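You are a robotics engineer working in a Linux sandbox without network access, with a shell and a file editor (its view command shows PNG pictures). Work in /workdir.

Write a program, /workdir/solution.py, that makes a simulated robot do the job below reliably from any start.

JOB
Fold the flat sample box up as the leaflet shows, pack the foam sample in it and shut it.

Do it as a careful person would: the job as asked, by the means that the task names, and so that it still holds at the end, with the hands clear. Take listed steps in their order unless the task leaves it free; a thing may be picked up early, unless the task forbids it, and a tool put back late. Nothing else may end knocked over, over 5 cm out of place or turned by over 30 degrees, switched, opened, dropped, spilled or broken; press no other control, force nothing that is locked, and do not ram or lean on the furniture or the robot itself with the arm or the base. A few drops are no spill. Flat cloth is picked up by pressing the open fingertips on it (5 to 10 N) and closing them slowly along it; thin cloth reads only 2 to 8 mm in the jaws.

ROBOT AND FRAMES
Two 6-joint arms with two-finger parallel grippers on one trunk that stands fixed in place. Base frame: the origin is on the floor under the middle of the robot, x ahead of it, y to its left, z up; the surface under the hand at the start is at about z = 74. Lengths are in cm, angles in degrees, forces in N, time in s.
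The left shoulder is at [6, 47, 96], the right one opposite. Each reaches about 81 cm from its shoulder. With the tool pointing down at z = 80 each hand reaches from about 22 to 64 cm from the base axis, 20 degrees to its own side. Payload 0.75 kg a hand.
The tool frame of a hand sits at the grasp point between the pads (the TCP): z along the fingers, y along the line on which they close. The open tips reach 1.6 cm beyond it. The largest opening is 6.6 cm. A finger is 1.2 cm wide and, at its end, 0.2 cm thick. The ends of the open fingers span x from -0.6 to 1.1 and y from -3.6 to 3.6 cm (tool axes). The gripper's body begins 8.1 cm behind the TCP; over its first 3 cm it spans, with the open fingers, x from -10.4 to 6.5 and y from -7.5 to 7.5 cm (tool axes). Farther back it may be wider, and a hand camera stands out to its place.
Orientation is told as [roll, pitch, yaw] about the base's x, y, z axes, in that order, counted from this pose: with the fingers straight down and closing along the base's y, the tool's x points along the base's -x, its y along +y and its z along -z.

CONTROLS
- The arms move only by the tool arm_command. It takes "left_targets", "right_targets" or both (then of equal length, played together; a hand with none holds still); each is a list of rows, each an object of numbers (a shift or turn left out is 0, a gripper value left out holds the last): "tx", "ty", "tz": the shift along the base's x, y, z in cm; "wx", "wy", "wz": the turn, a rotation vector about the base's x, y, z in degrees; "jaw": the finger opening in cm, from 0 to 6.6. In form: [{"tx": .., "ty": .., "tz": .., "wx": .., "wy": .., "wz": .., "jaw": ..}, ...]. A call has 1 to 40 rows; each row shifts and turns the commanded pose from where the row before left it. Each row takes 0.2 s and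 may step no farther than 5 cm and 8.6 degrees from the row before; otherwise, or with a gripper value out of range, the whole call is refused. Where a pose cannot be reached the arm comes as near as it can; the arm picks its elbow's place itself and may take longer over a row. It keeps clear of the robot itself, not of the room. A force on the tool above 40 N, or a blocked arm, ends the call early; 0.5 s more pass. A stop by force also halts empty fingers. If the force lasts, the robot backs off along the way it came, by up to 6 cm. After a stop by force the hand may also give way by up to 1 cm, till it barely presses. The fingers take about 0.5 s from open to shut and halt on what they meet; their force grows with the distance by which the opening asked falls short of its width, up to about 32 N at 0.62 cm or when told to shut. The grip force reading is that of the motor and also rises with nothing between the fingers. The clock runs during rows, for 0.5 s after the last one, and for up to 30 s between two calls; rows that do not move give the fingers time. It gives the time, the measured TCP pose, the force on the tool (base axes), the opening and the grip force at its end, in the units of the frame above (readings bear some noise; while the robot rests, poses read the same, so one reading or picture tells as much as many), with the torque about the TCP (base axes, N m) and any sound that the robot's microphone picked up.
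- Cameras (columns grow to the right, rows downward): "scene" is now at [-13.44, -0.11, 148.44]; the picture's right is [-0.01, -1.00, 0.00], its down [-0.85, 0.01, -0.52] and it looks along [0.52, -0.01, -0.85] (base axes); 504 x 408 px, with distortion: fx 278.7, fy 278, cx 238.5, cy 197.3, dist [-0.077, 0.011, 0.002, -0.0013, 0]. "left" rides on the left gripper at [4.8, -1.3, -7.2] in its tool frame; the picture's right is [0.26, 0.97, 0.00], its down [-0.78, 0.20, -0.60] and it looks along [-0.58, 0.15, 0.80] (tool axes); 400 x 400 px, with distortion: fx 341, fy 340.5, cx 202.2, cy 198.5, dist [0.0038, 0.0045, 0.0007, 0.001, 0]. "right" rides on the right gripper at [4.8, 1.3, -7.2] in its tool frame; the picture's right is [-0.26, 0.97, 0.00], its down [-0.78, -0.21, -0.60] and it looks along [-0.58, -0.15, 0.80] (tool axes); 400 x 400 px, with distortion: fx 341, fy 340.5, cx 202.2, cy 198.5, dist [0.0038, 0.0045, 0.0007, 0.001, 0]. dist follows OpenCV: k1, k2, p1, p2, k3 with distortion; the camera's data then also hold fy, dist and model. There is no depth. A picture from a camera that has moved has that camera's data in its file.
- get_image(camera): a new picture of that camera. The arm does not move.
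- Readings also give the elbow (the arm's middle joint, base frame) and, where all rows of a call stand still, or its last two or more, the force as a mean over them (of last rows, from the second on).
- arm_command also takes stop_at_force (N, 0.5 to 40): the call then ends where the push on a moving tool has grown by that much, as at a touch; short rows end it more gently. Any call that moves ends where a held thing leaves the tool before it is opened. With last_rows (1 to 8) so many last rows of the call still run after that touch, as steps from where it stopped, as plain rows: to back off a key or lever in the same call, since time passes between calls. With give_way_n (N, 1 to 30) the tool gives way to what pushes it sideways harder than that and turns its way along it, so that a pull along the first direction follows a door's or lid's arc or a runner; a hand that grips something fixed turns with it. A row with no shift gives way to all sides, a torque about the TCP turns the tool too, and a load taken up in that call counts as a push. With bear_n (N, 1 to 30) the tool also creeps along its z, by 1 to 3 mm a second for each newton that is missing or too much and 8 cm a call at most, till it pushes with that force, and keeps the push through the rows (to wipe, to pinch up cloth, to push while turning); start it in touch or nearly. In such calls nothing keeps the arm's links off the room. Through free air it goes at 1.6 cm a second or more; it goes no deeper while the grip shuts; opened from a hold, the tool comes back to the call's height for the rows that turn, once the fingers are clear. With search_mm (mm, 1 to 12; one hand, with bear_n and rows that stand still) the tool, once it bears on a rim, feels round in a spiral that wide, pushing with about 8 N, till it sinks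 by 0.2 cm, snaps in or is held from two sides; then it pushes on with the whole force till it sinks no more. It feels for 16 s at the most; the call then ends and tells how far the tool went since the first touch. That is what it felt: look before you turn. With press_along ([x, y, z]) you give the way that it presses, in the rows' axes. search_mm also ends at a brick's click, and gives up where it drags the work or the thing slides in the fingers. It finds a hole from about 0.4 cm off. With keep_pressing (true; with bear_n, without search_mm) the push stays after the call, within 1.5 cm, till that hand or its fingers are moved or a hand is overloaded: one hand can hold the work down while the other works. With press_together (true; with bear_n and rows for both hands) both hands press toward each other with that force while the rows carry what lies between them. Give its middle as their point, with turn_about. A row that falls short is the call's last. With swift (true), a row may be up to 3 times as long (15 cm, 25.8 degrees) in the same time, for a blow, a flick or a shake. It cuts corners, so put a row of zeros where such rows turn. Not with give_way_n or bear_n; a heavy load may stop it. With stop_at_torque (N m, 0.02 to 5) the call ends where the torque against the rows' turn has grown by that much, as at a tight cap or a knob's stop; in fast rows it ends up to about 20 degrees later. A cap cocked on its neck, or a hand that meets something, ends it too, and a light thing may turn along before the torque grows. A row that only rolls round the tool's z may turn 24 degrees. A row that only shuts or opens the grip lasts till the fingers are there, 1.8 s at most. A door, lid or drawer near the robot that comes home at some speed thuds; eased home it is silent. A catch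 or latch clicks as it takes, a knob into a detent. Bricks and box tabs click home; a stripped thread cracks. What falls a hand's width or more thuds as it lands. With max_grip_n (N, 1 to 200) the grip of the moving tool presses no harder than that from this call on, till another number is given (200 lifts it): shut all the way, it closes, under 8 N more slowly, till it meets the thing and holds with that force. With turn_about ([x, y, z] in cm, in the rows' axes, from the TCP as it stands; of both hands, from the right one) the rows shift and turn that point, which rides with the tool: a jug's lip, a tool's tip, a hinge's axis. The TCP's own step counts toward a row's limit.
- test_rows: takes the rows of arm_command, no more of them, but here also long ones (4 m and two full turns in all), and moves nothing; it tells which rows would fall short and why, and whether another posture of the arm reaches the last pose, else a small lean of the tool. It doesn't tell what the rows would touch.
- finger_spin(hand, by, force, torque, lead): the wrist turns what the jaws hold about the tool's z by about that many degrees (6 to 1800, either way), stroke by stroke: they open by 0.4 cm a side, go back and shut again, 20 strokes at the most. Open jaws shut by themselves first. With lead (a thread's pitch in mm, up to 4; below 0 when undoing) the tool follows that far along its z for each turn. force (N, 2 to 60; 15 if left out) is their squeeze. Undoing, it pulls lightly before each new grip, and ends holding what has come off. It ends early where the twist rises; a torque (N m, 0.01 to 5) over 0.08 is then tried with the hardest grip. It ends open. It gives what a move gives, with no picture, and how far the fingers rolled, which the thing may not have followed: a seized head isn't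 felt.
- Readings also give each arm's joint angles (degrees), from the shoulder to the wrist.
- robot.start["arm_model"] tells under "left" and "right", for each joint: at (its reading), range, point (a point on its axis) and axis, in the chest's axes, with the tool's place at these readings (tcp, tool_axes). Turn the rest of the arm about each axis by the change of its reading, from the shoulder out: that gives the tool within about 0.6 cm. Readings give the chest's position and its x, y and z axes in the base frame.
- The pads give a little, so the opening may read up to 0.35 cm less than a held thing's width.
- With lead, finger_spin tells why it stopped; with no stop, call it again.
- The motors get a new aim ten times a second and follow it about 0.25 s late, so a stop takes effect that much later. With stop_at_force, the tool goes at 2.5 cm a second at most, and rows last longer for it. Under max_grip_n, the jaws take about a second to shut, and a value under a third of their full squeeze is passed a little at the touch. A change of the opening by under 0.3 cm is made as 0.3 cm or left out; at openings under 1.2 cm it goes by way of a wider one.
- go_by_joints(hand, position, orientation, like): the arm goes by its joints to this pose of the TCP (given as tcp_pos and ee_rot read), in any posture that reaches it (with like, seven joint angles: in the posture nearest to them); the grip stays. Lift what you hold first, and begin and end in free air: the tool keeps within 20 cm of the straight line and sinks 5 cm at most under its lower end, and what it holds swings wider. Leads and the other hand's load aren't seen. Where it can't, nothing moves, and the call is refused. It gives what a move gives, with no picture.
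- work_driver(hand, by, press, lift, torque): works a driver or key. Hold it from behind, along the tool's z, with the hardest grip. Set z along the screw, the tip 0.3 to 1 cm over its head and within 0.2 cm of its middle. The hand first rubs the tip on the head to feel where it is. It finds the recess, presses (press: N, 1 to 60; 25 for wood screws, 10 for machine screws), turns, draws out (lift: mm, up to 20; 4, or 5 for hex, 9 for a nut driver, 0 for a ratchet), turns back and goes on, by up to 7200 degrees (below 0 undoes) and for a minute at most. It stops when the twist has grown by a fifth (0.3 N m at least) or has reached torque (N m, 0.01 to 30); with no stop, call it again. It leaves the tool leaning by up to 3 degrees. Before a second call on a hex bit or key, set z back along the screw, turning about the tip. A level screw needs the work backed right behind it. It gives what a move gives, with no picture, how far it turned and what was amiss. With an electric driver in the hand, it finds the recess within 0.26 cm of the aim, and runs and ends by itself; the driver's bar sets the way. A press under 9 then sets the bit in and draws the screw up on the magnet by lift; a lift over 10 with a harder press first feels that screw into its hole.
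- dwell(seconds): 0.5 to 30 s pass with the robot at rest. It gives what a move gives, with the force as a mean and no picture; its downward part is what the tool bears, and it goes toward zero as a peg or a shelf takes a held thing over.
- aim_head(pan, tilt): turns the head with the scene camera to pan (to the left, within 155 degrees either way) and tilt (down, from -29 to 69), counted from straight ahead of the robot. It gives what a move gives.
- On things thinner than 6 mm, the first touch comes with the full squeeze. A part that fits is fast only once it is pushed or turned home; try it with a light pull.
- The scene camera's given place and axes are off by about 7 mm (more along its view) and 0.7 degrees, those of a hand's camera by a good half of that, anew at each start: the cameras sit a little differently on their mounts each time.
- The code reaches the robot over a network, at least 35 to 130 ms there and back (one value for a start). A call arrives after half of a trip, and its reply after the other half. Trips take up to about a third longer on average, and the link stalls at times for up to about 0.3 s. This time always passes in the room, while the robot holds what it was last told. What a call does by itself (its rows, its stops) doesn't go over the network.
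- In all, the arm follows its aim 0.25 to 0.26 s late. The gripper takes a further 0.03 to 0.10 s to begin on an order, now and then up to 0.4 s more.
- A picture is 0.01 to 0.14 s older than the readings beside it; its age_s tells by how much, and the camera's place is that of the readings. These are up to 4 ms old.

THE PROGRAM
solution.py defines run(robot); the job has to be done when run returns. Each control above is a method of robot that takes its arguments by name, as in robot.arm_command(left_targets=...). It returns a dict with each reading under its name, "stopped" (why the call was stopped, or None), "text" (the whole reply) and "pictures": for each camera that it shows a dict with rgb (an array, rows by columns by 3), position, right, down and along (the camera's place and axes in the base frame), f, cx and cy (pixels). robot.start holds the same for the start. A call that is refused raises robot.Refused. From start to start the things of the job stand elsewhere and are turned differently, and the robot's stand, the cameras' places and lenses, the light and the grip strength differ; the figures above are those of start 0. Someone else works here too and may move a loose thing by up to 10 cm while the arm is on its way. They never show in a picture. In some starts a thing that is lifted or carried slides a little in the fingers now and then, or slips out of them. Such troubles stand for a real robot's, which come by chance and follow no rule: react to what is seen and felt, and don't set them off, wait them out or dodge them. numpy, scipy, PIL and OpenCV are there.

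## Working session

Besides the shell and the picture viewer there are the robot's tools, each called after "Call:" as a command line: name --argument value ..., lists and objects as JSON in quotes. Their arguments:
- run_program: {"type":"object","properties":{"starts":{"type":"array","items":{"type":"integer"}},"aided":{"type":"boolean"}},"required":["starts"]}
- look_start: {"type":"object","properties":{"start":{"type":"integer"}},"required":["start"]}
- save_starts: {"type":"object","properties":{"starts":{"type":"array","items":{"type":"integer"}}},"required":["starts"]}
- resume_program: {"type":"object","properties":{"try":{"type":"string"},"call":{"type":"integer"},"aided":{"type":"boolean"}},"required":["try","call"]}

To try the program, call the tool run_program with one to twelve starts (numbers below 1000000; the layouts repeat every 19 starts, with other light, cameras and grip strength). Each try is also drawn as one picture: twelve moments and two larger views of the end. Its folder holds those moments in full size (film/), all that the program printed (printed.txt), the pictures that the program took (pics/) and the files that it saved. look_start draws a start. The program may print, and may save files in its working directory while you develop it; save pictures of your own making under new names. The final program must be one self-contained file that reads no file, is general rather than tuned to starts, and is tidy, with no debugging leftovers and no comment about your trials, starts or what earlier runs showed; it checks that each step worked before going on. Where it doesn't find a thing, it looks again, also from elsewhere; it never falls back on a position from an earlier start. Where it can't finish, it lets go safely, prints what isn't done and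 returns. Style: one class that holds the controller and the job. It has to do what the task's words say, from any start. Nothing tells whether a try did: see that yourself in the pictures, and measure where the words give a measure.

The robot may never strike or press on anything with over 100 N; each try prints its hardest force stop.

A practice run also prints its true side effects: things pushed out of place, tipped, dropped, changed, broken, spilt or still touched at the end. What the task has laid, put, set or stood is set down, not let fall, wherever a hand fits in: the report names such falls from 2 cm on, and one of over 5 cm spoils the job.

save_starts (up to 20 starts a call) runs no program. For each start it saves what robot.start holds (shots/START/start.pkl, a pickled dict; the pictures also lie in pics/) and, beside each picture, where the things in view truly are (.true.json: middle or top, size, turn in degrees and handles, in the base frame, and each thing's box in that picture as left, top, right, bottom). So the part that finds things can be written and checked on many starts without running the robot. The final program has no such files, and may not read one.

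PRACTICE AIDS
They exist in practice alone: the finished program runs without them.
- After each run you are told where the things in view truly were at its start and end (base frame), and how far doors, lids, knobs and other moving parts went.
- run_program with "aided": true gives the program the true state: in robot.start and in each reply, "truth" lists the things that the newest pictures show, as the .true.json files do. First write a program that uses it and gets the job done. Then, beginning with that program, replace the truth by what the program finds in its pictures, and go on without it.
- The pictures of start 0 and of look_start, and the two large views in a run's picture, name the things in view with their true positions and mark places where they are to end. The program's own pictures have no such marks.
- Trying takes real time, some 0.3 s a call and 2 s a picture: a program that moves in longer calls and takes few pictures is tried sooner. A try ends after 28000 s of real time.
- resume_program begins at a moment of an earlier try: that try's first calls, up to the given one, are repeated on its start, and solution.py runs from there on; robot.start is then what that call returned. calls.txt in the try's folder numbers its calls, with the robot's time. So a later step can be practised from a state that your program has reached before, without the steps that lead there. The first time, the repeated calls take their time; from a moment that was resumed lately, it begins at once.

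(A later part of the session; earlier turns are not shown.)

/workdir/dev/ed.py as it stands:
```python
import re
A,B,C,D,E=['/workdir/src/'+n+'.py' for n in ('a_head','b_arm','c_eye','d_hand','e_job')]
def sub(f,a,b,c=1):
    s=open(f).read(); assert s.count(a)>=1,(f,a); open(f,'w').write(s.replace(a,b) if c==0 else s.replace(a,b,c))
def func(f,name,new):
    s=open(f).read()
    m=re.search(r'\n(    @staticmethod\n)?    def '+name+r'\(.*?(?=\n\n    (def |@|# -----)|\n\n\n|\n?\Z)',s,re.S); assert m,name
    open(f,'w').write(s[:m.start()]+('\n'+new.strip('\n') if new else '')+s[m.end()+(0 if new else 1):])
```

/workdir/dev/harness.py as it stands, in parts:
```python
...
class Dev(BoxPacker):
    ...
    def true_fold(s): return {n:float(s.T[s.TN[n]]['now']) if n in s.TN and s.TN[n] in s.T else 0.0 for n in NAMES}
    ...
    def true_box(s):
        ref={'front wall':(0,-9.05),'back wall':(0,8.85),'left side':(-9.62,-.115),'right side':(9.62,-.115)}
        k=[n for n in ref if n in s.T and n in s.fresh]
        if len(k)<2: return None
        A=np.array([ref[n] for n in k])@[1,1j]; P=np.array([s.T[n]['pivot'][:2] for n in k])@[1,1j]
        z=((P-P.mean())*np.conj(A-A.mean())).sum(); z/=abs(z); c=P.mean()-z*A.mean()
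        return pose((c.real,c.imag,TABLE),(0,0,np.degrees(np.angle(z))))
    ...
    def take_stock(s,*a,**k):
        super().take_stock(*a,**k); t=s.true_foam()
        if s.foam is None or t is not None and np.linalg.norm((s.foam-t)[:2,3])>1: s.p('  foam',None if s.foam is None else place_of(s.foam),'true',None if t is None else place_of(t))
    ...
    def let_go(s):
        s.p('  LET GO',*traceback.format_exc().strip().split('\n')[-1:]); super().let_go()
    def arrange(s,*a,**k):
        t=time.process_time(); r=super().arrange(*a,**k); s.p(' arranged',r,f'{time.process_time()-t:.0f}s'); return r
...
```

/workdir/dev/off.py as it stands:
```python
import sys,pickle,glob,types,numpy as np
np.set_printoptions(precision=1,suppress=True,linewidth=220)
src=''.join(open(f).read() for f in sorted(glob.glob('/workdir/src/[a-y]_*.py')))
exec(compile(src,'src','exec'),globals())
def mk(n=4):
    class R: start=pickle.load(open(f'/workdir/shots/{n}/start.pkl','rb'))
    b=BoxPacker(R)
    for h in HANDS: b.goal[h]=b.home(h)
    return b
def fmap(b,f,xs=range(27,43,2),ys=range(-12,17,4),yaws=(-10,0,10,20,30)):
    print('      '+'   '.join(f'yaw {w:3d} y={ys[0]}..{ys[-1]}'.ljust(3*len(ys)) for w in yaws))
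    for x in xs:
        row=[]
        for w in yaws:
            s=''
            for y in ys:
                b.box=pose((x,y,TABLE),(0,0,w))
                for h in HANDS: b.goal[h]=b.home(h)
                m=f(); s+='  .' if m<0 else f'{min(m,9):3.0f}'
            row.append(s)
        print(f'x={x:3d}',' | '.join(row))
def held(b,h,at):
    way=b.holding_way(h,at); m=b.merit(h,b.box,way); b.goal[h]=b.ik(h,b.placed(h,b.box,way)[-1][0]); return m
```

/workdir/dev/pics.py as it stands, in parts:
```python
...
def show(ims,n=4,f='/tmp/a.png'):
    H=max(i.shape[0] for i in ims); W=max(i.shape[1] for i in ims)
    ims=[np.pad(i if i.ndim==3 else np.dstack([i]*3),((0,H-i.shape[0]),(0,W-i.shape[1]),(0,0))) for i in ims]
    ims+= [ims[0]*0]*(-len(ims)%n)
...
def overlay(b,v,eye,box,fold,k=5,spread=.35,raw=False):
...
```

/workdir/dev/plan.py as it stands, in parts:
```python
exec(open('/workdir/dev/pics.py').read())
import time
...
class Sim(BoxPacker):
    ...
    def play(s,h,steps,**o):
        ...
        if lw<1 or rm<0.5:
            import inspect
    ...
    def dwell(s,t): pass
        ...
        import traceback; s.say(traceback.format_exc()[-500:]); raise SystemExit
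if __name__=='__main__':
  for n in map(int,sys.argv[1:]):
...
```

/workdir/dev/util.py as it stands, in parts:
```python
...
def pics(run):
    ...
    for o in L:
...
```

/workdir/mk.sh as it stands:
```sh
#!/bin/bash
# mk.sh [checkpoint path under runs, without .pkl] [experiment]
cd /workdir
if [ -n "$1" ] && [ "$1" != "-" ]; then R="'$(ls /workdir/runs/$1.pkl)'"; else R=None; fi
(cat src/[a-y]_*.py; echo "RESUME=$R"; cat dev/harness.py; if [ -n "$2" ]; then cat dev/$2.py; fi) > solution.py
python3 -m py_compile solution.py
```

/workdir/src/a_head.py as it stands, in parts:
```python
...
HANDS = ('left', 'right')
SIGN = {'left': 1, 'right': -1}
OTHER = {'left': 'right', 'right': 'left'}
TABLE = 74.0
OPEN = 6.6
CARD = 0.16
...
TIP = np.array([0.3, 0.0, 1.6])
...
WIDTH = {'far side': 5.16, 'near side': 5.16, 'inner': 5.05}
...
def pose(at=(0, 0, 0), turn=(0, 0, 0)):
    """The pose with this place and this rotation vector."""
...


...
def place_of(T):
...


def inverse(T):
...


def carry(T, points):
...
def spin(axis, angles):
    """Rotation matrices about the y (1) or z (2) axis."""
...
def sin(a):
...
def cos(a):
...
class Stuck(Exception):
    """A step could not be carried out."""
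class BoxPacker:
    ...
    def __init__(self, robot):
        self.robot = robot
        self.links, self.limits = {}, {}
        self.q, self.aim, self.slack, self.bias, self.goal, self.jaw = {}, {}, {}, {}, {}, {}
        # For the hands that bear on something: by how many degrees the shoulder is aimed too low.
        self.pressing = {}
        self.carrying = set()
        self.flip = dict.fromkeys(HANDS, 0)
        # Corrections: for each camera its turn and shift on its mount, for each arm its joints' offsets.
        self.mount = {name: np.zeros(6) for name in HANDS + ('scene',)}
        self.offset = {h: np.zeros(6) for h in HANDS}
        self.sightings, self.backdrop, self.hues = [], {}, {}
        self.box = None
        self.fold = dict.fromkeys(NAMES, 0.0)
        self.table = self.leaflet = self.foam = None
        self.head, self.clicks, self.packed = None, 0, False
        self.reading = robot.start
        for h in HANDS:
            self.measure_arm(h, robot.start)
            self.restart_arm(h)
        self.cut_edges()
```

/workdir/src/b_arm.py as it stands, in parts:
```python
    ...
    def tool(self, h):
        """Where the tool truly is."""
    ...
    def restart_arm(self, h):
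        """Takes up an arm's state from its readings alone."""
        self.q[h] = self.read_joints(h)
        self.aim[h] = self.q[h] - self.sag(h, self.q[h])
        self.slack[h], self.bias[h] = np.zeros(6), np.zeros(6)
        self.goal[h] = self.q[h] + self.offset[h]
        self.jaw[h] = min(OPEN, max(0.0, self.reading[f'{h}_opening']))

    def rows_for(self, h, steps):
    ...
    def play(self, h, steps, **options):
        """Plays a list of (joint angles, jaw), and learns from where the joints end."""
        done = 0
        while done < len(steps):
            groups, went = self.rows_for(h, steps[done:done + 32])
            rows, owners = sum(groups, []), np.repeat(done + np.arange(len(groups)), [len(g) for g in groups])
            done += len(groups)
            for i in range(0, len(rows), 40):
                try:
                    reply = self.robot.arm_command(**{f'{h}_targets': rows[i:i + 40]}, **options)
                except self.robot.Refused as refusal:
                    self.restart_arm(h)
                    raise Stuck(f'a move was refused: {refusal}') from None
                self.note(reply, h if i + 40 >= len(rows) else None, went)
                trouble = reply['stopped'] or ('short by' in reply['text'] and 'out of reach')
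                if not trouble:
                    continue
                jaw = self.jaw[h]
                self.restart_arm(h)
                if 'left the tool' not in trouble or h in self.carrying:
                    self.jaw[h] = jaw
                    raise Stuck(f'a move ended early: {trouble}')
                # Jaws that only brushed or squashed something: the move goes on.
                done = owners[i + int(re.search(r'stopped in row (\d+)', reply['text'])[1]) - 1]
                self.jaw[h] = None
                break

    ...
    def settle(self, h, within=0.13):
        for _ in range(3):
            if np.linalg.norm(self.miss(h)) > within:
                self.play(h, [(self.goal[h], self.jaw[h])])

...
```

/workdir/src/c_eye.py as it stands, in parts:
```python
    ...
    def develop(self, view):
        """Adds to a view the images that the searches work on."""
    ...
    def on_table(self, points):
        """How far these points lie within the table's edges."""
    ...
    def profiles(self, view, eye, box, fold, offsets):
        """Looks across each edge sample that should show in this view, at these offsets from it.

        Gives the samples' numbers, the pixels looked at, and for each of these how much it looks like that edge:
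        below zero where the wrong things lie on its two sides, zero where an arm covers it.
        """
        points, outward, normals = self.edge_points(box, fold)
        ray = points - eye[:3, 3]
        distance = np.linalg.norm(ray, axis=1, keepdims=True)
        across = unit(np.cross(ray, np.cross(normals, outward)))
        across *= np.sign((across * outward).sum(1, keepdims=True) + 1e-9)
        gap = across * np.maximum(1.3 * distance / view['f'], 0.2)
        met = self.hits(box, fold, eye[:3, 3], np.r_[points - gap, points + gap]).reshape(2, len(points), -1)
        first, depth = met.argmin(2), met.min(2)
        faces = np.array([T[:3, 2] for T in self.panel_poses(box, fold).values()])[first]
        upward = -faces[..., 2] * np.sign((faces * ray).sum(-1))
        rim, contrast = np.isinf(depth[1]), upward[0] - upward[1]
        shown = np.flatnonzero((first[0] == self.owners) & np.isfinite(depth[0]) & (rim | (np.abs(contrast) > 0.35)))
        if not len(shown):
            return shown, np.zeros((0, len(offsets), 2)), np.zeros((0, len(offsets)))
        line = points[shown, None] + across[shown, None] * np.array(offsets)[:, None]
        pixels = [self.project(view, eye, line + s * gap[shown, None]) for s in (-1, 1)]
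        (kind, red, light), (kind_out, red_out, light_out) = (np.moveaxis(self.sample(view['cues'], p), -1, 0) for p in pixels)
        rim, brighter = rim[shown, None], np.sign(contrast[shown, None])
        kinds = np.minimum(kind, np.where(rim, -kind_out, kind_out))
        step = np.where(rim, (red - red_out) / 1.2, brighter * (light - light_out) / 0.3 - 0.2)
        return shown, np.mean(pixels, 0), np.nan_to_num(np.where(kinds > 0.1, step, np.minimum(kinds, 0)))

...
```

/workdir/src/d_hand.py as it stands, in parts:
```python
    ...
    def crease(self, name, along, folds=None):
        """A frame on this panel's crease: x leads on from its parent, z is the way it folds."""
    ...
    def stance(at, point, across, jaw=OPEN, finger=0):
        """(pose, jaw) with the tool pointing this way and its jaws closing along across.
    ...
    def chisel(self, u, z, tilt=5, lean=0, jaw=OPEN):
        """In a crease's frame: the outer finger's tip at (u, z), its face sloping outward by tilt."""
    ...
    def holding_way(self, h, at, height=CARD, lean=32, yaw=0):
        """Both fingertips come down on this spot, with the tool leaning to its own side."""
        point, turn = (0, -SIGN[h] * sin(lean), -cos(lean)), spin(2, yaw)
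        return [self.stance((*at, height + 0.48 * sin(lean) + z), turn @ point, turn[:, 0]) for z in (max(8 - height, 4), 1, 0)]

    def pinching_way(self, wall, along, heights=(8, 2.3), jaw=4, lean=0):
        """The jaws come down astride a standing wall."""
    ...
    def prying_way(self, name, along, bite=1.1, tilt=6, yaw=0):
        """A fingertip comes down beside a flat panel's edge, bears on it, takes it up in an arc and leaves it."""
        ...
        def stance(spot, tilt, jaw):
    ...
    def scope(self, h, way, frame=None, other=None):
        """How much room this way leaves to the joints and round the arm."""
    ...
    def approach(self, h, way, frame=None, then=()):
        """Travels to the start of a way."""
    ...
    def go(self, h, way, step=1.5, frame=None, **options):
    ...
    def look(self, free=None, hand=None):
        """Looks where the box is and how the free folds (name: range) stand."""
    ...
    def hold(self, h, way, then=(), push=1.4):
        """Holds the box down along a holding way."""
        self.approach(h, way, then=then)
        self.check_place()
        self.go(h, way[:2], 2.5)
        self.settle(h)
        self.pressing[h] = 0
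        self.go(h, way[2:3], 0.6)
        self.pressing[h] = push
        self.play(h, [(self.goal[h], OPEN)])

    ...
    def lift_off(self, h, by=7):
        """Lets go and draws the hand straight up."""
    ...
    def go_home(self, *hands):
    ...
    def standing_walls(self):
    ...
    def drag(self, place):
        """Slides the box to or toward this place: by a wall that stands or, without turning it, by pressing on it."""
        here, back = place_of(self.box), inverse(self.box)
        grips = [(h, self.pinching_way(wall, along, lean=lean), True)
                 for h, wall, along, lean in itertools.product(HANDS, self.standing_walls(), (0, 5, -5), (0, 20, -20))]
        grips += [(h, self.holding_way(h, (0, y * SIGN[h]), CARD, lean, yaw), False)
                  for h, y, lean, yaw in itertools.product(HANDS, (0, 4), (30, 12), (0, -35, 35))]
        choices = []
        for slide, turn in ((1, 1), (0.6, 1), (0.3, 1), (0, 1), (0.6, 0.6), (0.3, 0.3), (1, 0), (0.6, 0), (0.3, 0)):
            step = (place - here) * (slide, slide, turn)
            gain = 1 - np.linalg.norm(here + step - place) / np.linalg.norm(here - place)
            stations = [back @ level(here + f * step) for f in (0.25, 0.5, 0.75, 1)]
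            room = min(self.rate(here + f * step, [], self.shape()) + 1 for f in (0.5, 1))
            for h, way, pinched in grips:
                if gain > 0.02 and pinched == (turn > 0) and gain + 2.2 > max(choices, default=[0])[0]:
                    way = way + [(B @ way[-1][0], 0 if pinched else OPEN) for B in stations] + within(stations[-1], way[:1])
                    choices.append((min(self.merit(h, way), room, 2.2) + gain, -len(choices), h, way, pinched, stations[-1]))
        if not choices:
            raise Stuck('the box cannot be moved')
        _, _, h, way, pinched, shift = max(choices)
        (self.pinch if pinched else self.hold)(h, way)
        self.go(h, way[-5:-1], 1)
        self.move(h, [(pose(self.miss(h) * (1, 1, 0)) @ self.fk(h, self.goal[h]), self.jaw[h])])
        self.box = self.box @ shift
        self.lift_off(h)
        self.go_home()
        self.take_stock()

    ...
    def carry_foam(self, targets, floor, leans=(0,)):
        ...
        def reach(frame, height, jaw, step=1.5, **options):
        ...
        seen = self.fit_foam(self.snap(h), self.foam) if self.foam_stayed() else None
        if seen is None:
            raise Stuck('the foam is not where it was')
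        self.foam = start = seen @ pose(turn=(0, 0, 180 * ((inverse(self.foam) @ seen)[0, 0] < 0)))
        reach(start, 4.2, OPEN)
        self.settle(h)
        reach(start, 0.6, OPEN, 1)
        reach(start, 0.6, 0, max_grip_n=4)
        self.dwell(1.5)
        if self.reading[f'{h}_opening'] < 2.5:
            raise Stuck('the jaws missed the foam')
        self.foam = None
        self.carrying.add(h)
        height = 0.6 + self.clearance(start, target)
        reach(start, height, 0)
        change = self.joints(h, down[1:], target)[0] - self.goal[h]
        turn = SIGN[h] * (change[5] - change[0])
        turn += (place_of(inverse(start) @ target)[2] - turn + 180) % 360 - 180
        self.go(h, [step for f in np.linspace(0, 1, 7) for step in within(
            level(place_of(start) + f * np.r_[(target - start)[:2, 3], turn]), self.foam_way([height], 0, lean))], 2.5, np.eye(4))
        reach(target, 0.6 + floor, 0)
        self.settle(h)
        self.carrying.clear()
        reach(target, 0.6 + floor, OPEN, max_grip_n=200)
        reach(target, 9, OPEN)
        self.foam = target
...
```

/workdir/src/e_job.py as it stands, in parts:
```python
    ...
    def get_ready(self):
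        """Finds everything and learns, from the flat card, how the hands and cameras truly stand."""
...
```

```bash
cd /workdir; cat > t.sh <<'E'
#!/bin/bash
# t.sh run from to [sed delete pattern]
awk -F'[# ]' -v a=$2 -v b=$3 '$2>=a && $2<=b' /workdir/runs/$1*/trace.txt | sed 's/  */ /g; s/\[ /[/g; s/ \]/]/g; s/\. / /g; s/\.\]/]/g; s/<[a-z_<>]*:[0-9]*//; s/-0\([] ]\)/0\1/g' | sed -E "s/ (${4:-zzz})=-?[0-9]+//g"
E
chmod +x t.sh; ./t.sh 065_start4 237 256 'fs|ns|fbe|nbe'; ./t.sh 065_start13 246 276 'top|inner|ffe|nfe'; grep -E "^(25[0-9]|26[0-3]|27[0-3]) " -A22 runs/065_start13/texts.txt | grep -E "^[0-9]+ [a-z]+_?[a-z]* |right_opening|right_finger|right_force|left the" | cut -c1-100 | paste - - - - | tail -18
```

```text
#237 fold_front:1484 r:[0 -17 7.6] miss[0.1 -0.1 0] j6.57 [36.7 0.6 3.4] inner=12 ffe=88 nfe=78
#238 travel:442 r:[4.5 -18.6 7.6] miss[0 -0.3 0] j6.57 [36.8 0.5 3.5] inner=12 ffe=88 nfe=78
#239 fold_front:1487 r:[4.4 -18.7 3.3] miss[0.1 0 -0.1] j6.57 [36.8 0.5 3.5] inner=12 ffe=88 nfe=78
#240 fold_front:1489 r:[4.7 -6.3 11.2] miss[-0.2 0 -0.5] j6.57 [36.8 0.5 3.7] front=87 top=5 inner=18 ffe=89 nfe=89
#241 fold_front:1489 r:[4.4 -18.8 10.5] miss[0.1 -0.1 0.1] j6.57 [36.8 0.5 3.7] front=43 top=1 inner=13 ffe=88 nfe=87
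#243 tuck_inner_wall:1507 r:[4.4 -18.4 4.2] miss[0.1 0.2 0.3] j6.57 [36.8 0.5 3.7] front=43 top=1 inner=13 ffe=88 nfe=87
#244 tuck_inner_wall:1508 r:[4.5 -7.1 5.5] miss[0 -0.3 -0.5] j5.24 [36.8 0.5 3.7] front=97 top=19 inner=44 ffe=118 nfe=119
#245 tuck_inner_wall:1512 r:[4.5 -7.8 5.6] miss[0 0 0.1] j6.0 [36.8 0.5 3.7] front=94 top=15 inner=38 ffe=103 nfe=103
#246 tuck_inner_wall:1512 r:[4.3 -7.7 5.2] miss[0.2 0.1 -0.1] j5.36 [36.8 0.5 3.5] front=98 top=18 inner=42 ffe=122 nfe=122
#247 tuck_inner_wall:1512 r:[4.3 -7.5 5] miss[0.2 -0.1 -0.4] j4.79 [36.8 0.5 3.5] front=98 top=22 inner=50 ffe=122 nfe=122
#248 tuck_inner_wall:1512 r:[4.4 -7.5 5.4] miss[0.1 -0.1 -1.1] j4.45 [36.8 0.5 3.5] front=98 top=25 inner=48 ffe=124 nfe=123
#249 tuck_inner_wall:1512 r:[4.4 -7.2 5.9] miss[0.1 -0.4 -2.2] j3.72 [36.8 0.5 3.6] front=98 top=26 inner=48 ffe=125 nfe=125
#250 tuck_inner_wall:1512 r:[4.4 -6.8 5.9] miss[0.1 -1.1 -2.8] j2.96 [36.8 0.5 3.6] front=98 top=27 inner=48 ffe=126 nfe=126
#251 tuck_inner_wall:1512 r:[4.5 -6.5 5.9] miss[0.1 -1.8 -3.3] j2.36 [36.8 0.5 3.6] front=98 top=27 inner=49 ffe=127 nfe=127
#252 tuck_inner_wall:1512 r:[4.4 -6.3 5.8] miss[0.2 -2.5 -3.4] j1.94 [36.8 0.5 3.6] front=98 top=27 inner=51 ffe=128 nfe=128
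#253 tuck_inner_wall:1513 r:[4.6 -7 5.6] miss[0 -1.8 -3.2] j0.0 [36.9 0.5 3.9] front=97 top=41 inner=40 ffe=131 nfe=131
#254 lift_off:1118 l:[0 2.1 7.6] miss[-0.1 0 -0.2] j6.57 [36.9 0.5 3.9] front=97 top=43 inner=38 ffe=131 nfe=131
#255 let_go:1677 l:[0 5.5 14] miss[0 -0.2 0.1] j6.57 [36.9 0.5 3.9] front=96 top=44 inner=38 ffe=132 nfe=132
#256 travel:442 l:[-3.4 39.9 28.4] miss[0 -0.2 0] j6.57 [36.9 0.5 3.9] front=96 top=47 inner=36 ffe=133 nfe=133
#246 travel:442 r:[-2.3 -28.9 11.7] miss[-1.6 -0.6 -3.7] j6.6 [50.9 14.2 -2.3]
#249 reach:1305 r:[-3.4 -28.4 7.9] miss[-0.8 -1.3 -3.7] j6.6 [50.9 14.2 -2.3]
#250 settle:358 r:[-3.4 -28.3 8.2] miss[-0.8 -1.5 -4] j6.6 [50.9 14.2 -2.3]
#251 settle:358 r:[-3.2 -28.2 8.3] miss[-1 -1.5 -4.1] j6.6 [50.9 14.2 -2.3]
#252 settle:358 r:[-3.2 -28.2 8.3] miss[-1 -1.5 -4.1] j6.6 [50.9 14.2 -2.3]
#253 reach:1305 r:[-3.2 -28.4 4.4] miss[-1 -1.4 -3.8] j6.6 [50.9 14.2 -2.3]
#254 reach:1305 r:[-3.4 -28.6 4] miss[-0.8 -1.2 -3.4] j5.59 [50.9 14.2 -2.3]
#256 reach:1305 r:[-3.1 -28.3 5.8] miss[-1.1 -1.4 -3.7] j0.0 [50.9 14.2 -2.3]
#257 carry_foam:1326 r:[7.9 -38.2 6] miss[-1.2 -1.4 -3.9] j0.0 [50.9 14.2 -2.3]
#258 reach:1305 r:[8.4 -39.1 4.5] miss[-1.7 -0.5 -3.9] j0.0 [50.9 14.2 -2.3]
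#259 settle:358 r:[8.3 -39.2 4.4] miss[-1.6 -0.4 -3.8] j0.0 [50.9 14.2 -2.3]
#260 settle:358 r:[8.4 -39.2 4.5] miss[-1.6 -0.4 -3.9] j0.0 [50.9 14.2 -2.3]
#261 settle:358 r:[8.4 -39.2 4.5] miss[-1.6 -0.4 -3.9] j0.0 [50.9 14.2 -2.3]
#262 reach:1305 r:[8.4 -39.2 4.6] miss[-1.6 -0.4 -4] j6.55 [50.9 14.2 -2.3]
#263 reach:1305 r:[8.5 -39.2 12.5] miss[-1.8 -0.4 -3.5] j6.55 [50.9 14.2 -2.3]
#264 travel:442 r:[-17.1 -53.5 31.8] miss[-0.9 -1.2 -3.4] j6.55 [50.9 14.3 -2]
#266 travel:442 r:[-2.5 -28.8 11.8] miss[-1.4 -0.7 -3.8] j6.55 [50.9 14.2 -2.3]
#269 reach:1305 r:[-3.2 -28.6 8.1] miss[-1 -1.2 -3.9] j6.55 [50.9 14.2 -2.3]
#270 settle:358 r:[-3.3 -28.5 8.1] miss[-0.9 -1.3 -3.9] j6.55 [50.9 14.2 -2.3]
#271 settle:358 r:[-3.3 -28.5 8.2] miss[-1 -1.3 -4] j6.55 [50.9 14.2 -2.3]
#272 settle:358 r:[-3.3 -28.5 8.2] miss[-1 -1.3 -4] j6.55 [50.9 14.2 -2.3]
#273 reach:1305 r:[-3.3 -28.4 4.5] miss[-0.9 -1.4 -3.9] j6.55 [50.9 14.2 -2.3]
#274 reach:1305 r:[-3.2 -28.4 4.6] miss[-1 -1.4 -4] j4.37 [50.9 14.2 -2.3]
#276 let_go:1677 r:[-2 -26.7 15.7] miss[-1 -1.6 -3.5] j3.05 [50.9 14.2 -2.3]
251 arm_command clock: 367.1	right_force: [4.7, 2.9, -1.9]	right_opening: 6.6	right_finger_force: 0.1
252 arm_command clock: 367.9	right_force: [3.0, 3.0, -1.8]	right_opening: 6.6	right_finger_force: 0.1
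253 arm_command clock: 369.3	right_force: [-0.1, -0.1, 3.8]	right_opening: 6.6	right_finger_force: 0.0
254 arm_command clock: 370.1	right_force: [-4.8, -3.8, 1.3]	right_opening: 5.59	right_finger_force: 0.1
255 dwell clock: 372.2	right_force: [-4.0, -2.9, 1.7]	right_opening: 2.59	right_finger_force: 0.0
256 arm_command clock: 373.5	right_force: [8.0, 5.6, -5.2]	right_opening: 0.0	right_finger_force: 6.0
257 arm_command clock: 378.1	right_force: [-11.9, -4.9, 1.3]	right_opening: 0.0	right_finger_force: 5.2
258 arm_command clock: 379.2	right_force: [2.4, 1.1, 3.8]	right_opening: 0.0	right_finger_force: 4.9
259 arm_command clock: 380.0	right_force: [-3.0, -1.1, -3.3]	right_opening: 0.0	right_finger_force: 5.2
260 arm_command clock: 380.9	right_force: [-3.1, -1.4, -3.0]	right_opening: 0.0	right_finger_force: 5.6
261 arm_command clock: 381.7	right_force: [-3.4, -1.1, -4.7]	right_opening: 0.0	right_finger_force: 5.2
262 arm_command clock: 382.9	right_force: [-5.2, -2.0, -3.7]	right_opening: 6.55	right_finger_force: 0.1
263 arm_command clock: 384.8	right_force: [0.8, -0.9, -7.3]	right_opening: 6.55	right_finger_force: 0.0
264 arm_command clock: 390.8	270 arm_command clock: 400.1	right_force: [-3.1, -3.7, -3.9]	right_opening: 6.55
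right_finger_force: 0.0	271 arm_command clock: 400.9	right_force: [-3.2, -2.7, -4.2]	right_opening: 6.55
right_finger_force: 0.0	272 arm_command clock: 401.7	right_force: [-2.0, -2.2, -3.0]	right_opening: 6.55
right_finger_force: 0.0	273 arm_command clock: 403.2	right_force: [1.7, 1.0, 4.3]	right_opening: 6.55
right_finger_force: 0.1	274 arm_command clock: 404.8		
```

```bash
cd /workdir; cat > dev/vw.py <<'E'
exec(open('/workdir/dev/pics.py').read())
def replay(run,ns):
    f=glob.glob(f'/workdir/runs/{run}*/log.pkl')[0]; L=pickle.load(open(f,'rb')); b=mk(int(f.split('start')[1].split('/')[0].split('_')[0])%19)
    for l in L:
        v=b.develop(dict(l['view']))
        if l['n'] in ns:
            b.mount[v['name']]=l['mount']; b.offset=l['offset']; yield b,v,l
if __name__=='__main__':
    ims=[]
    for a in sys.argv[1:]:
        run,ns=a.split(':'); raw=ns.endswith('r')
        for b,v,l in replay(run,eval('['+ns.rstrip('r')+']')):
            box,fold=l.get('fit',(l['box'],l['fold']))
            ims.append(v['rgb'] if v['name']!='scene' else overlay(b,v,l['eye'],box,fold,4,raw=raw))
    show(ims,2)
E
python3 dev/vw.py 065_start11:96 065_start18:217
```

```text
(no output)
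```

View /tmp/a.png

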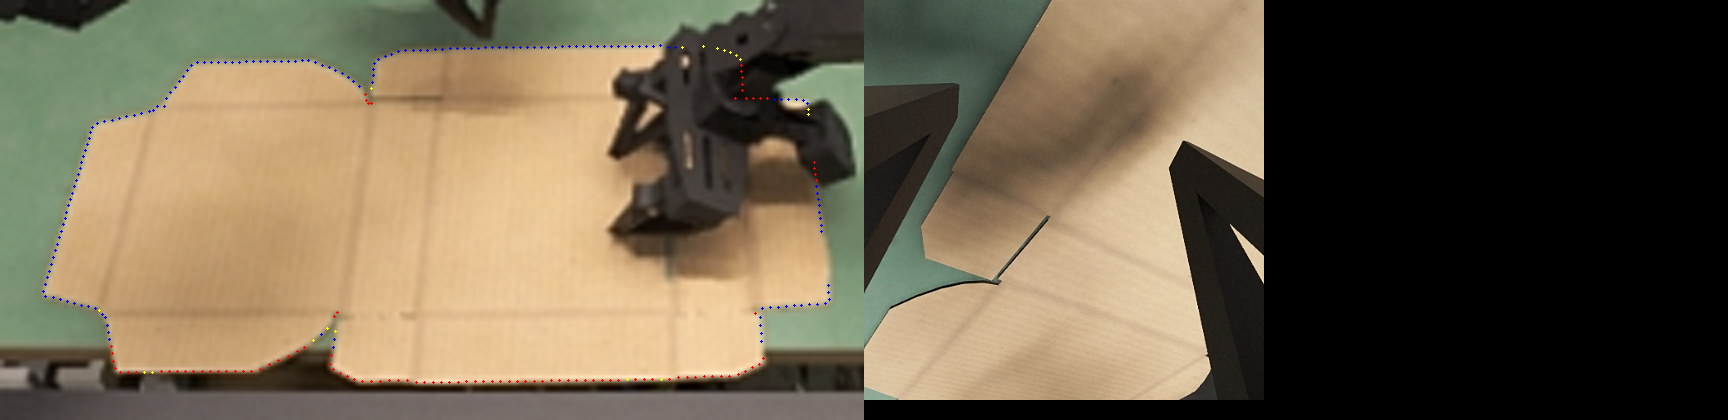

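```bash
cd /workdir; grep -E "^66 " -A26 runs/065_start13/texts.txt | grep -vE "joint|elbow|chest|moment|head" | cut -c1-600; grep -E "^(50|65|66|69|83|84|87|103|106|236|237|241|242|243) " -A14 runs/065_start13/texts.txt | grep -E "^[0-9]+ [a-z]|right_tcp|right_force" | cut -c1-60 | paste - - -; ls dev/old | tr '\n' ' '; ls runs | tr '\n' ' '
```

```text
66 arm_command clock: 153.8
left_tcp_pos: [29.21, 21.47, 75.8]
left_ee_rot: [-3.9, -2.5, 58.4]
left_force: [-2.0, 2.4, 3.3]
left_opening: 6.6
left_finger_force: 0.0
right_tcp_pos: [40.79, 3.42, 76.33]
right_ee_rot: [-3.0, 34.6, -99.3]
right_force: [0.9, 0.7, 2.7]
right_opening: 6.6
right_finger_force: 0.0
stops so far: 1, the hardest at 40 N
stopped in row 1 (left hand): the force on the tool passed its limit at 40 N (the readings are from after the stop); the commanded pose is now the measured one
67 arm_command clock: 155.0
left_tcp_pos: [28.73, 21.52, 79.04]
left_ee_rot: [-5.9, -2.9, 58.6]
left_force: [6.5, -7.7, -5.2]
50 arm_command clock: 131.4	right_tcp_pos: [40.47, 3.33, 76.26]	right_force: [-9.9, -11.8, 18.7]
65 arm_command clock: 152.4	right_tcp_pos: [40.76, 3.41, 76.23]	right_force: [-2.2, -3.2, 15.8]
66 arm_command clock: 153.8	right_tcp_pos: [40.79, 3.42, 76.33]	right_force: [0.9, 0.7, 2.7]
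69 get_image taken	70 arm_command clock: 157.3	right_tcp_pos: [40.79, 3.44, 76.36]
right_force: [-1.5, -2.0, 0.5]	83 arm_command clock: 170.5	right_tcp_pos: [40.8, 3.46, 76.36]
right_force: [-1.2, -0.7, 0.0]	84 arm_command clock: 172.4	right_tcp_pos: [40.81, 3.44, 76.35]
right_force: [-2.4, -2.5, 0.1]	87 get_image taken	88 arm_command clock: 175.6
right_tcp_pos: [40.81, 3.45, 76.37]	right_force: [-1.0, -2.6, -0.6]	103 arm_command clock: 191.6
right_tcp_pos: [40.81, 3.46, 76.38]	right_force: [-0.4, 0.2, -0.3]	106 get_image taken
107 arm_command clock: 195.0	right_tcp_pos: [40.81, 3.47, 76.38]	right_force: [-0.6, -0.9, 0.9]
236 arm_command clock: 338.7	right_tcp_pos: [40.91, 3.48, 76.51]	right_force: [-1.1, -1.1, 0.7]
237 arm_command clock: 339.9	right_tcp_pos: [40.88, 3.43, 76.49]	right_force: [-3.6, -4.4, 0.2]
241 arm_command clock: 343.9	right_tcp_pos: [40.9, 3.46, 76.53]	right_force: [-2.7, -3.1, 0.0]
242 arm_command clock: 348.7	right_tcp_pos: [40.93, 3.47, 76.56]	right_force: [-1.8, -2.5, 0.0]
243 arm_command clock: 350.6	right_tcp_pos: [41.8, 1.64, 86.59]	right_force: [9.2, 9.6, -3.4]
e1.py e2.py e3.py lib.py x1.py x10.py x11.py x12.py x13.py x14.py x2.py x20.py x3.py x4.py x5.py x6.py x7.py x8.py x9.py 002_start0 003_start9 004_start9 005_start4 006_start4 007_start4 008_start4 009_start13 009_start4 010_start4 011_start4 012_start4 013_start4 014_start4 015_start4 016_start4 017_start4 018_start4 019_start4 020_start4 021_start4 022_start4 023_start4 024_start4 025_start4 026_start4 027_start4 028_start4 029_start4 030_start4 031_start4 032_start4 033_start4 034_start4 035_start4 036_start4 037_start4 038_start4 039_start4 040_start4 041_start4 042_start4 043_start4 044_start4 045_start4 046_start4 047_start4 048_start4 049_start4 050_start4 051_start4 052_start4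 053_start4 054_start4 055_start4 056_start4 057_start4 058_start4 059_start4 060_start19 060_start20 060_start21 060_start22 060_start23 060_start24 060_start25 060_start26 060_start27 060_start28 060_start29 060_start30 063_start11 063_start13 063_start18 063_start4 064_start13 064_start18 064_start4 064_start9 065_start11 065_start13 065_start18 065_start4 
```

```bash
cd /workdir; grep -l "inner" dev/old/*.py; for r in 033 034 035 036 037 038 039 040; do echo "--- $r"; ls runs/${r}_start4 | tr '\n' ' '; echo; cat runs/${r}_start4/out.txt | sed 's/  */ /g' | grep -E "inner|front" | sed -E 's/ (fs|ns|fbe|nbe|rs|ls|rbe|lbe)=-?[0-9]+//g' | cut -c1-170 | awk 'NR%3==0' | head -9; done
```

```text
dev/old/x9.py
--- 033
calls.txt ck_sides.pkl film film.png log.pkl out.txt pics printed.txt solution.py texts.txt 
 ear(d,'right','near front ear',155,2); ear(d,'right','far front ear',160,1)
--- 034
calls.txt film film.png log.pkl out.txt pics printed.txt solution.py texts.txt 
2 #228 r:[ -0.02 -14.14 7.16] miss[ 0.02 0.13 -0.02] j6.42/0.1 box [36.3 2. -0.6] front=63 top=2 inner=20 ffe=88 nfe=90
5 #234 r:[ 0.08 -7.57 6.3 ] miss[-0.08 0.13 -0.03] j6.42/0.8 box [36.3 2. -0.6] front=91 top=10 inner=37 ffe=88 nfe=90
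8 #240 r:[-0.26 -7.28 5. ] miss[ 0.26 -0.11 0.12] j5.51/1.2 box [36.3 2. -0.6] front=92 top=14 inner=62 ffe=102 nfe=90
--- 035
calls.txt film film.png log.pkl out.txt printed.txt solution.py texts.txt 
2 #225 r:[ -0.14 -14.15 7.09] miss[0.14 0.14 0.04] j6.42/0.0 box [36.3 2. -0.6] front=63 top=2 inner=20 ffe=88 nfe=90
5 #228 r:[ 0.03 -7.46 6.32] miss[-0.03 0.03 -0.05] j6.42/0.4 box [36.3 2. -0.6] front=91 top=10 inner=38 ffe=88 nfe=90
8 #232 r:[-0.23 -7.26 4.8 ] miss[ 0.23 -0.12 0.24] j5.21/0.1 box [36.3 2. -0.6] front=91 top=14 inner=69 ffe=88 nfe=90
11 #235 r:[-0.1 -7.65 6.12] miss[ 0.12 -0.11 -0.44] j5.62/0.0 box [36.3 2. -0.8] front=90 top=6 inner=51 ffe=88 nfe=90
14 #238 r:[-0.09 -7.51 4.12] miss[ 0.11 -0.05 0.11] j4.03/0.7 box [36.3 2. -0.8] front=89 top=11 inner=98 ffe=88 nfe=90
--- 036
calls.txt ck_down.pkl ck_front.pkl ck_shut.pkl film film.png log.pkl out.txt pics printed.txt solution.py texts.txt 
2 #225 r:[ -0.03 -14.18 7.13] miss[0.03 0.16 0. ] j6.42/0.0 box [36.3 2. -0.6] front=63 top=2 inner=20 ffe=88 nfe=90
5 #228 r:[ 0.01 -7.5 6.23] miss[-0.01 0.06 0.04] j6.42/0.4 box [36.3 2. -0.6] front=91 top=10 inner=38 ffe=88 nfe=90
8 #232 r:[-0.18 -7.23 4.84] miss[ 0.18 -0.14 0.2 ] j5.21/0.3 box [36.3 2. -0.6] front=91 top=14 inner=68 ffe=88 nfe=90
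11 #235 r:[-0.22 -7.72 5.97] miss[ 0.24 -0.04 -0.29] j5.74/0.1 box [36.3 2. -0.8] front=90 top=5 inner=51 ffe=88 nfe=90
14 #238 r:[ 0.02 -7.42 4.18] miss[-0.01 -0.14 0.05] j3.99/0.3 box [36.3 2. -0.8] front=90 top=11 inner=96 ffe=88 nfe=90
17 #241 r:[ 0.21 -8.01 3.49] miss[-0.21 -0.23 -0.89] j2.28/16.8 box [36.3 2. -0.6] front=90 top=22 inner=116 ffe=88 nfe=90
shut #245 r:[-0.15 -8.85 1.9 ] miss[0.06 0.26 0.33] j0.49/33.3 box [36.4 1.8 -0.6] z 74.3 tilt 1 front=90 top=54 inner=126 back=1 ffe=88 nfe=90
front #250 r:[ -5.9 -41.36 28.76] miss[ 0.02 -0.04 -0.36] j1.86/0.2 box [36.6 1.4 -0. ] front=51 top=28 inner=73 ffe=88 nfe=90
--- 037
calls.txt film film.png log.pkl out.txt printed.txt solution.py texts.txt 
grip #250 r:[-0.16 -8.89 2.72] miss[0.08 0.16 0.16] j0.53/14.6 box [36.5 1.7 -0.8] front=90 top=54 inner=126 back=-1 ffe=88 nfe=90
z0.4 #254 r:[-0.08 -8.86 1.74] miss[-0.14 -0.23 -1.26] j0.53/14.7 box [36.6 2. -0.7] front=90 top=55 inner=125 ffe=88 nfe=90
t-8 #257 r:[-0.07 -8.87 1.87] miss[-0.21 -0.15 -0.15] j0.61/16.9 box [36.8 2.3 -1.4] z 74.3 tilt 1 front=90 top=56 inner=124 back=1 ffe=88 nfe=90
open #260 r:[-0.15 -8.65 1.55] miss[-0.11 -0.1 0.03] j3.5/1.1 box [36.7 1.7 -1.1] front=90 top=45 inner=116 ffe=88 nfe=90
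--- 038
calls.txt ck_press.pkl film film.png log.pkl out.txt pics printed.txt solution.py texts.txt 
grip #252 r:[-0.1 -8.84 2.18] miss[0. 0.17 0.02] j0.76/2.1 box [30.1 2.4 -6.5] z 74.2 tilt 1 front=90 top=53 inner=124 ffe=88 nfe=90
p1 #261 l:[10.17 -8.66 5.56] miss[-0.14 0.01 0.14] j0.0/25.4 box [29.9 2.4 -6.5] z 74.4 tilt 1 front=90 top=52 inner=124 ffe=88 nfe=90
p3 #264 l:[10.32 -8.7 5.42] miss[-0.19 -0.08 0.28] j0.0/25.8 box [29.7 2.4 -6.1] z 74.5 tilt 2 front=90 top=52 inner=124 ffe=88 nfe=90
--- 039
calls.txt film film.png log.pkl out.txt pics printed.txt solution.py texts.txt 
--- 040
calls.txt film film.png log.pkl out.txt pics printed.txt solution.py texts.txt 
p1 #266 l:[ 8.21 -8.92 5.7 ] miss[-0.07 0.11 0.2 ] j0.0/26.1 box [29.9 2.4 -7.3] z 74.6 tilt 3 front=90 top=53 inner=124 ffe=88 fw=1 nfe=90
p3.2 #269 l:[ 8.11 -8.85 5.69] miss[0.03 0.04 0.21] j0.0/25.8 box [29.9 2.4 -7.3] z 74.6 tilt 3 front=90 top=53 inner=124 ffe=88 fw=1 nfe=90
```

```bash
cd /workdir; python3 - <<'X'
exec(open('/workdir/dev/ed.py').read())
sub(C,'''        shown = np.flatnonzero((first[0] == self.owners) & np.isfinite(depth[0]) & (rim | (np.abs(contrast) > 0.35)))
''','''        backed = self.table is None or self.on_table(points + ray * (TABLE - points[:, 2:]) / ray[:, 2:]) > 1.5
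        shown = np.flatnonzero((first[0] == self.owners) & np.isfinite(depth[0]) & np.where(rim, backed, np.abs(contrast) > 0.35))
''')
sub(B,'''                jaw = self.jaw[h]
                self.restart_arm(h)
                if 'left the tool' not in trouble or h in self.carrying:
                    self.jaw[h] = jaw
                    raise Stuck(f'a move ended early: {trouble}')
''','''                self.restart_arm(h)
                if 'force' in trouble:
                    self.restart_arm(OTHER[h])
                if 'left the tool' not in trouble or h in self.carrying:
                    raise Stuck(f'a move ended early: {trouble}')
''')
sub(B,'''        self.jaw[h] = min(OPEN, max(0.0, self.reading[f'{h}_opening']))
''','')
sub(A,"self.q, self.aim, self.slack, self.bias, self.goal, self.jaw = {}, {}, {}, {}, {}, {}","self.q, self.aim, self.slack, self.bias, self.goal = {}, {}, {}, {}, {}\n        self.jaw = dict.fromkeys(HANDS, OPEN)")
sub(D,'''        point, turn = (0, -SIGN[h] * sin(lean), -cos(lean)), spin(2, yaw)
        return [self.stance((*at, height + 0.48 * sin(lean) + z), turn @ point, turn[:, 0]) for z in (max(8 - height, 4), 1, 0)]
''','''        point, turn = (0, -SIGN[h] * sin(lean), -cos(lean)), spin(2, yaw)
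        jaw = 1.5 if height == CARD and len(self.standing_walls()) > 1 else OPEN
        return [self.stance((*at, height + 0.48 * sin(lean) + z), turn @ point, turn[:, 0], jaw) for z in (max(8 - height, 4), 1, 0)]
''')
sub(D,"self.play(h, [(self.goal[h], OPEN)])","self.play(h, [(self.goal[h], self.jaw[h])])")
sub(D,"0 if pinched else OPEN) for B in stations]","0 if pinched else way[-1][1]) for B in stations]")
sub(D,'''        self.dwell(1.5)
        if self.reading[f'{h}_opening'] < 2.5:
            raise Stuck('the jaws missed the foam')
''','''        self.dwell(2.5)
        if self.reading[f'{h}_opening'] < 2.5:
            raise Stuck('the jaws missed the foam')
''')
sub(D,'''        reach(start, height, 0)
''','''        reach(start, height, 0)
        if self.reading[f'{h}_opening'] < 2.5:
            raise Stuck('the foam has slipped from the jaws')
''')
X
cat > dev/y2.py <<'E'
import json
def main(d):
    d.get_ready(); d.take_stock()
    rng=np.random.default_rng(int(abs(d.box[0,3])*1000)); res=[]
    for name,h in (('near side','left'),('inner','right'),('near side','right')):
        L=WIDTH[name]; o=OTHER[h]
        if name=='inner': opts={(0,2):[(o,d.holding_way(o,(0,2)),[d.prying_way(name,0)[::2]])]}
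        else: opts={(SIGN[h]*a,s):[(o,d.holding_way(o,(0,-SIGN[h]*s)),[d.prying_way(name,SIGN[h]*a)[::2]])] for a in (4.5,0) for s in (5,12)}
        try:
            d.take_stock(); key=d.arrange(opts); t=opts[key]; along=key[0]
            d.hold(*t[0],push=2.2); d.approach(h,t[0][2][0]); d.look({},h); G=d.box@inverse(d.true_box())
        except Stuck: d.let_go(); continue
        for k in range(22):
            d.box=G@d.true_box(); F=d.crease(name,along+rng.uniform(-1,1))
            c=dict(tilt=rng.choice([5,9]),bite=rng.choice([.4,.8]),press=rng.choice([.15,.5]),step=rng.choice([.35,1.2]),pre=rng.choice([.1,.3,.6]),yaw=rng.choice([0,22]))
            def W(u,z): 
                T,j=d.chisel(0,0,c['tilt']); return (F@pose((u,0,z),(0,0,c['yaw']))@T,j)
            if d.scope(h,[W(L+.6,0)])<1: c['yaw']=-c['yaw']
            if d.scope(h,[W(L+.6,0)])<1: c['yaw']=0; c['tilt']=5
            def at(): 
                T=inverse(d.box@F)@d.tool(h); s=-1 if d.flip[h] else 1
                return carry(T,TIP+(0,s*3.3,0))[::2]+(0,.08)
            def ang(): f=d.true_fold(); return f[name]+(name=='inner')*(f['top']+2*f['front'])
            try:
                if ang()>.3: d.go(h,[W(L+.6,1.5),W(L-1,1.5),W(L-1,-.3)]); d.go(h,[W(L-1,1),W(L+.6,1),W(L+.6,.4)])
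                else: d.go(h,[W(L+.6,1),W(L+.6,.4)])
                a0=ang(); d.pressing[h]=c['press']
                d.go(h,[W(L+.6,-.08),W(L-c['bite'],-.08)],.5)
                p1=at(); f1=d.reading[h+'_force']; u=min(p1[0],L+.15)-c['pre']; d.pressing[h]=0
                d.go(h,[W(u,p1[1]-.08-.1)])
                p2=at(); f2=d.reading[h+'_force']; a2=ang()
                d.go(h,[W(u-.05,p1[1]-.08+.8)],c['step']); p3=at(); a3=ang(); del d.pressing[h]
            except Stuck as e:
                d.let_go(); res.append(dict(c,name=name,h=h,stuck=1)); d.look(); d.hold(*t[0],push=2.2); d.approach(h,t[0][2][0]); continue
            res.append(dict(c,name=name,h=h,flip=d.flip[h],a0=a0,p1=list(p1),p2=list(p2),p3=list(p3),a2=a2,a3=a3,f1=f1,f2=f2,shift=list(place_of(inverse(d.box)@G@d.true_box()))))
            json.dump(res,open('res.json','w'),default=float)
        d.go(h,[W(L+.6,1.5),W(L-1,1.5),W(L-1,-.3),W(L-1,1)]+t[0][2][0][:1]); d.lift_off(o); d.go_home(h,o); d.look()
E
cat > dev/an.py <<'E'
import json,glob,sys,numpy as np
R=[]
for f in sorted(sum([glob.glob(f'/workdir/runs/{a}*/res.json') for a in sys.argv[1:]],[])):
    Q=json.load(open(f)); print(f,sum('stuck' in r for r in Q),'stuck')
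    R+=[dict(r,cfg=f.split('/')[-2][9:]+r['name'][:4]+r['h'][0]) for r in Q if not r.get('stuck')]
for r in R: L=5.05 if r['name']=='inner' else 5.16; r['ok']=r['a3']>3.5; r['gap']=r['a0']>.3; r['x1']=round((r['p1'][0]-L)*5)/5; r['yaw']=abs(r['yaw']); r['F1']=int(np.hypot(*r['f1'][:2])//5*5); r['F2']=int(np.hypot(*r['f2'][:2])//4*4); r['kind']=r['name'][:4]+r['h'][0]
print(len(R),np.mean([r['ok'] for r in R]),'gap',[sum(r['ok'] for r in R if r['gap']),sum(r['gap'] for r in R)])
R=[r for r in R if not r['gap']]
def tab(R):
  for k in [k for k in R[0] if k not in('name','h','a0','p1','p2','p3','a2','a3','f1','f2','shift','ok','flip','gap')]:
    print(k,' | '.join(f"{v}: {sum(r['ok'] for r in R if r[k]==v)}/{sum(r[k]==v for r in R)}" for v in sorted({r[k] for r in R})))
tab(R)
E
./mk.sh - y2
```

```text
(no output)
```

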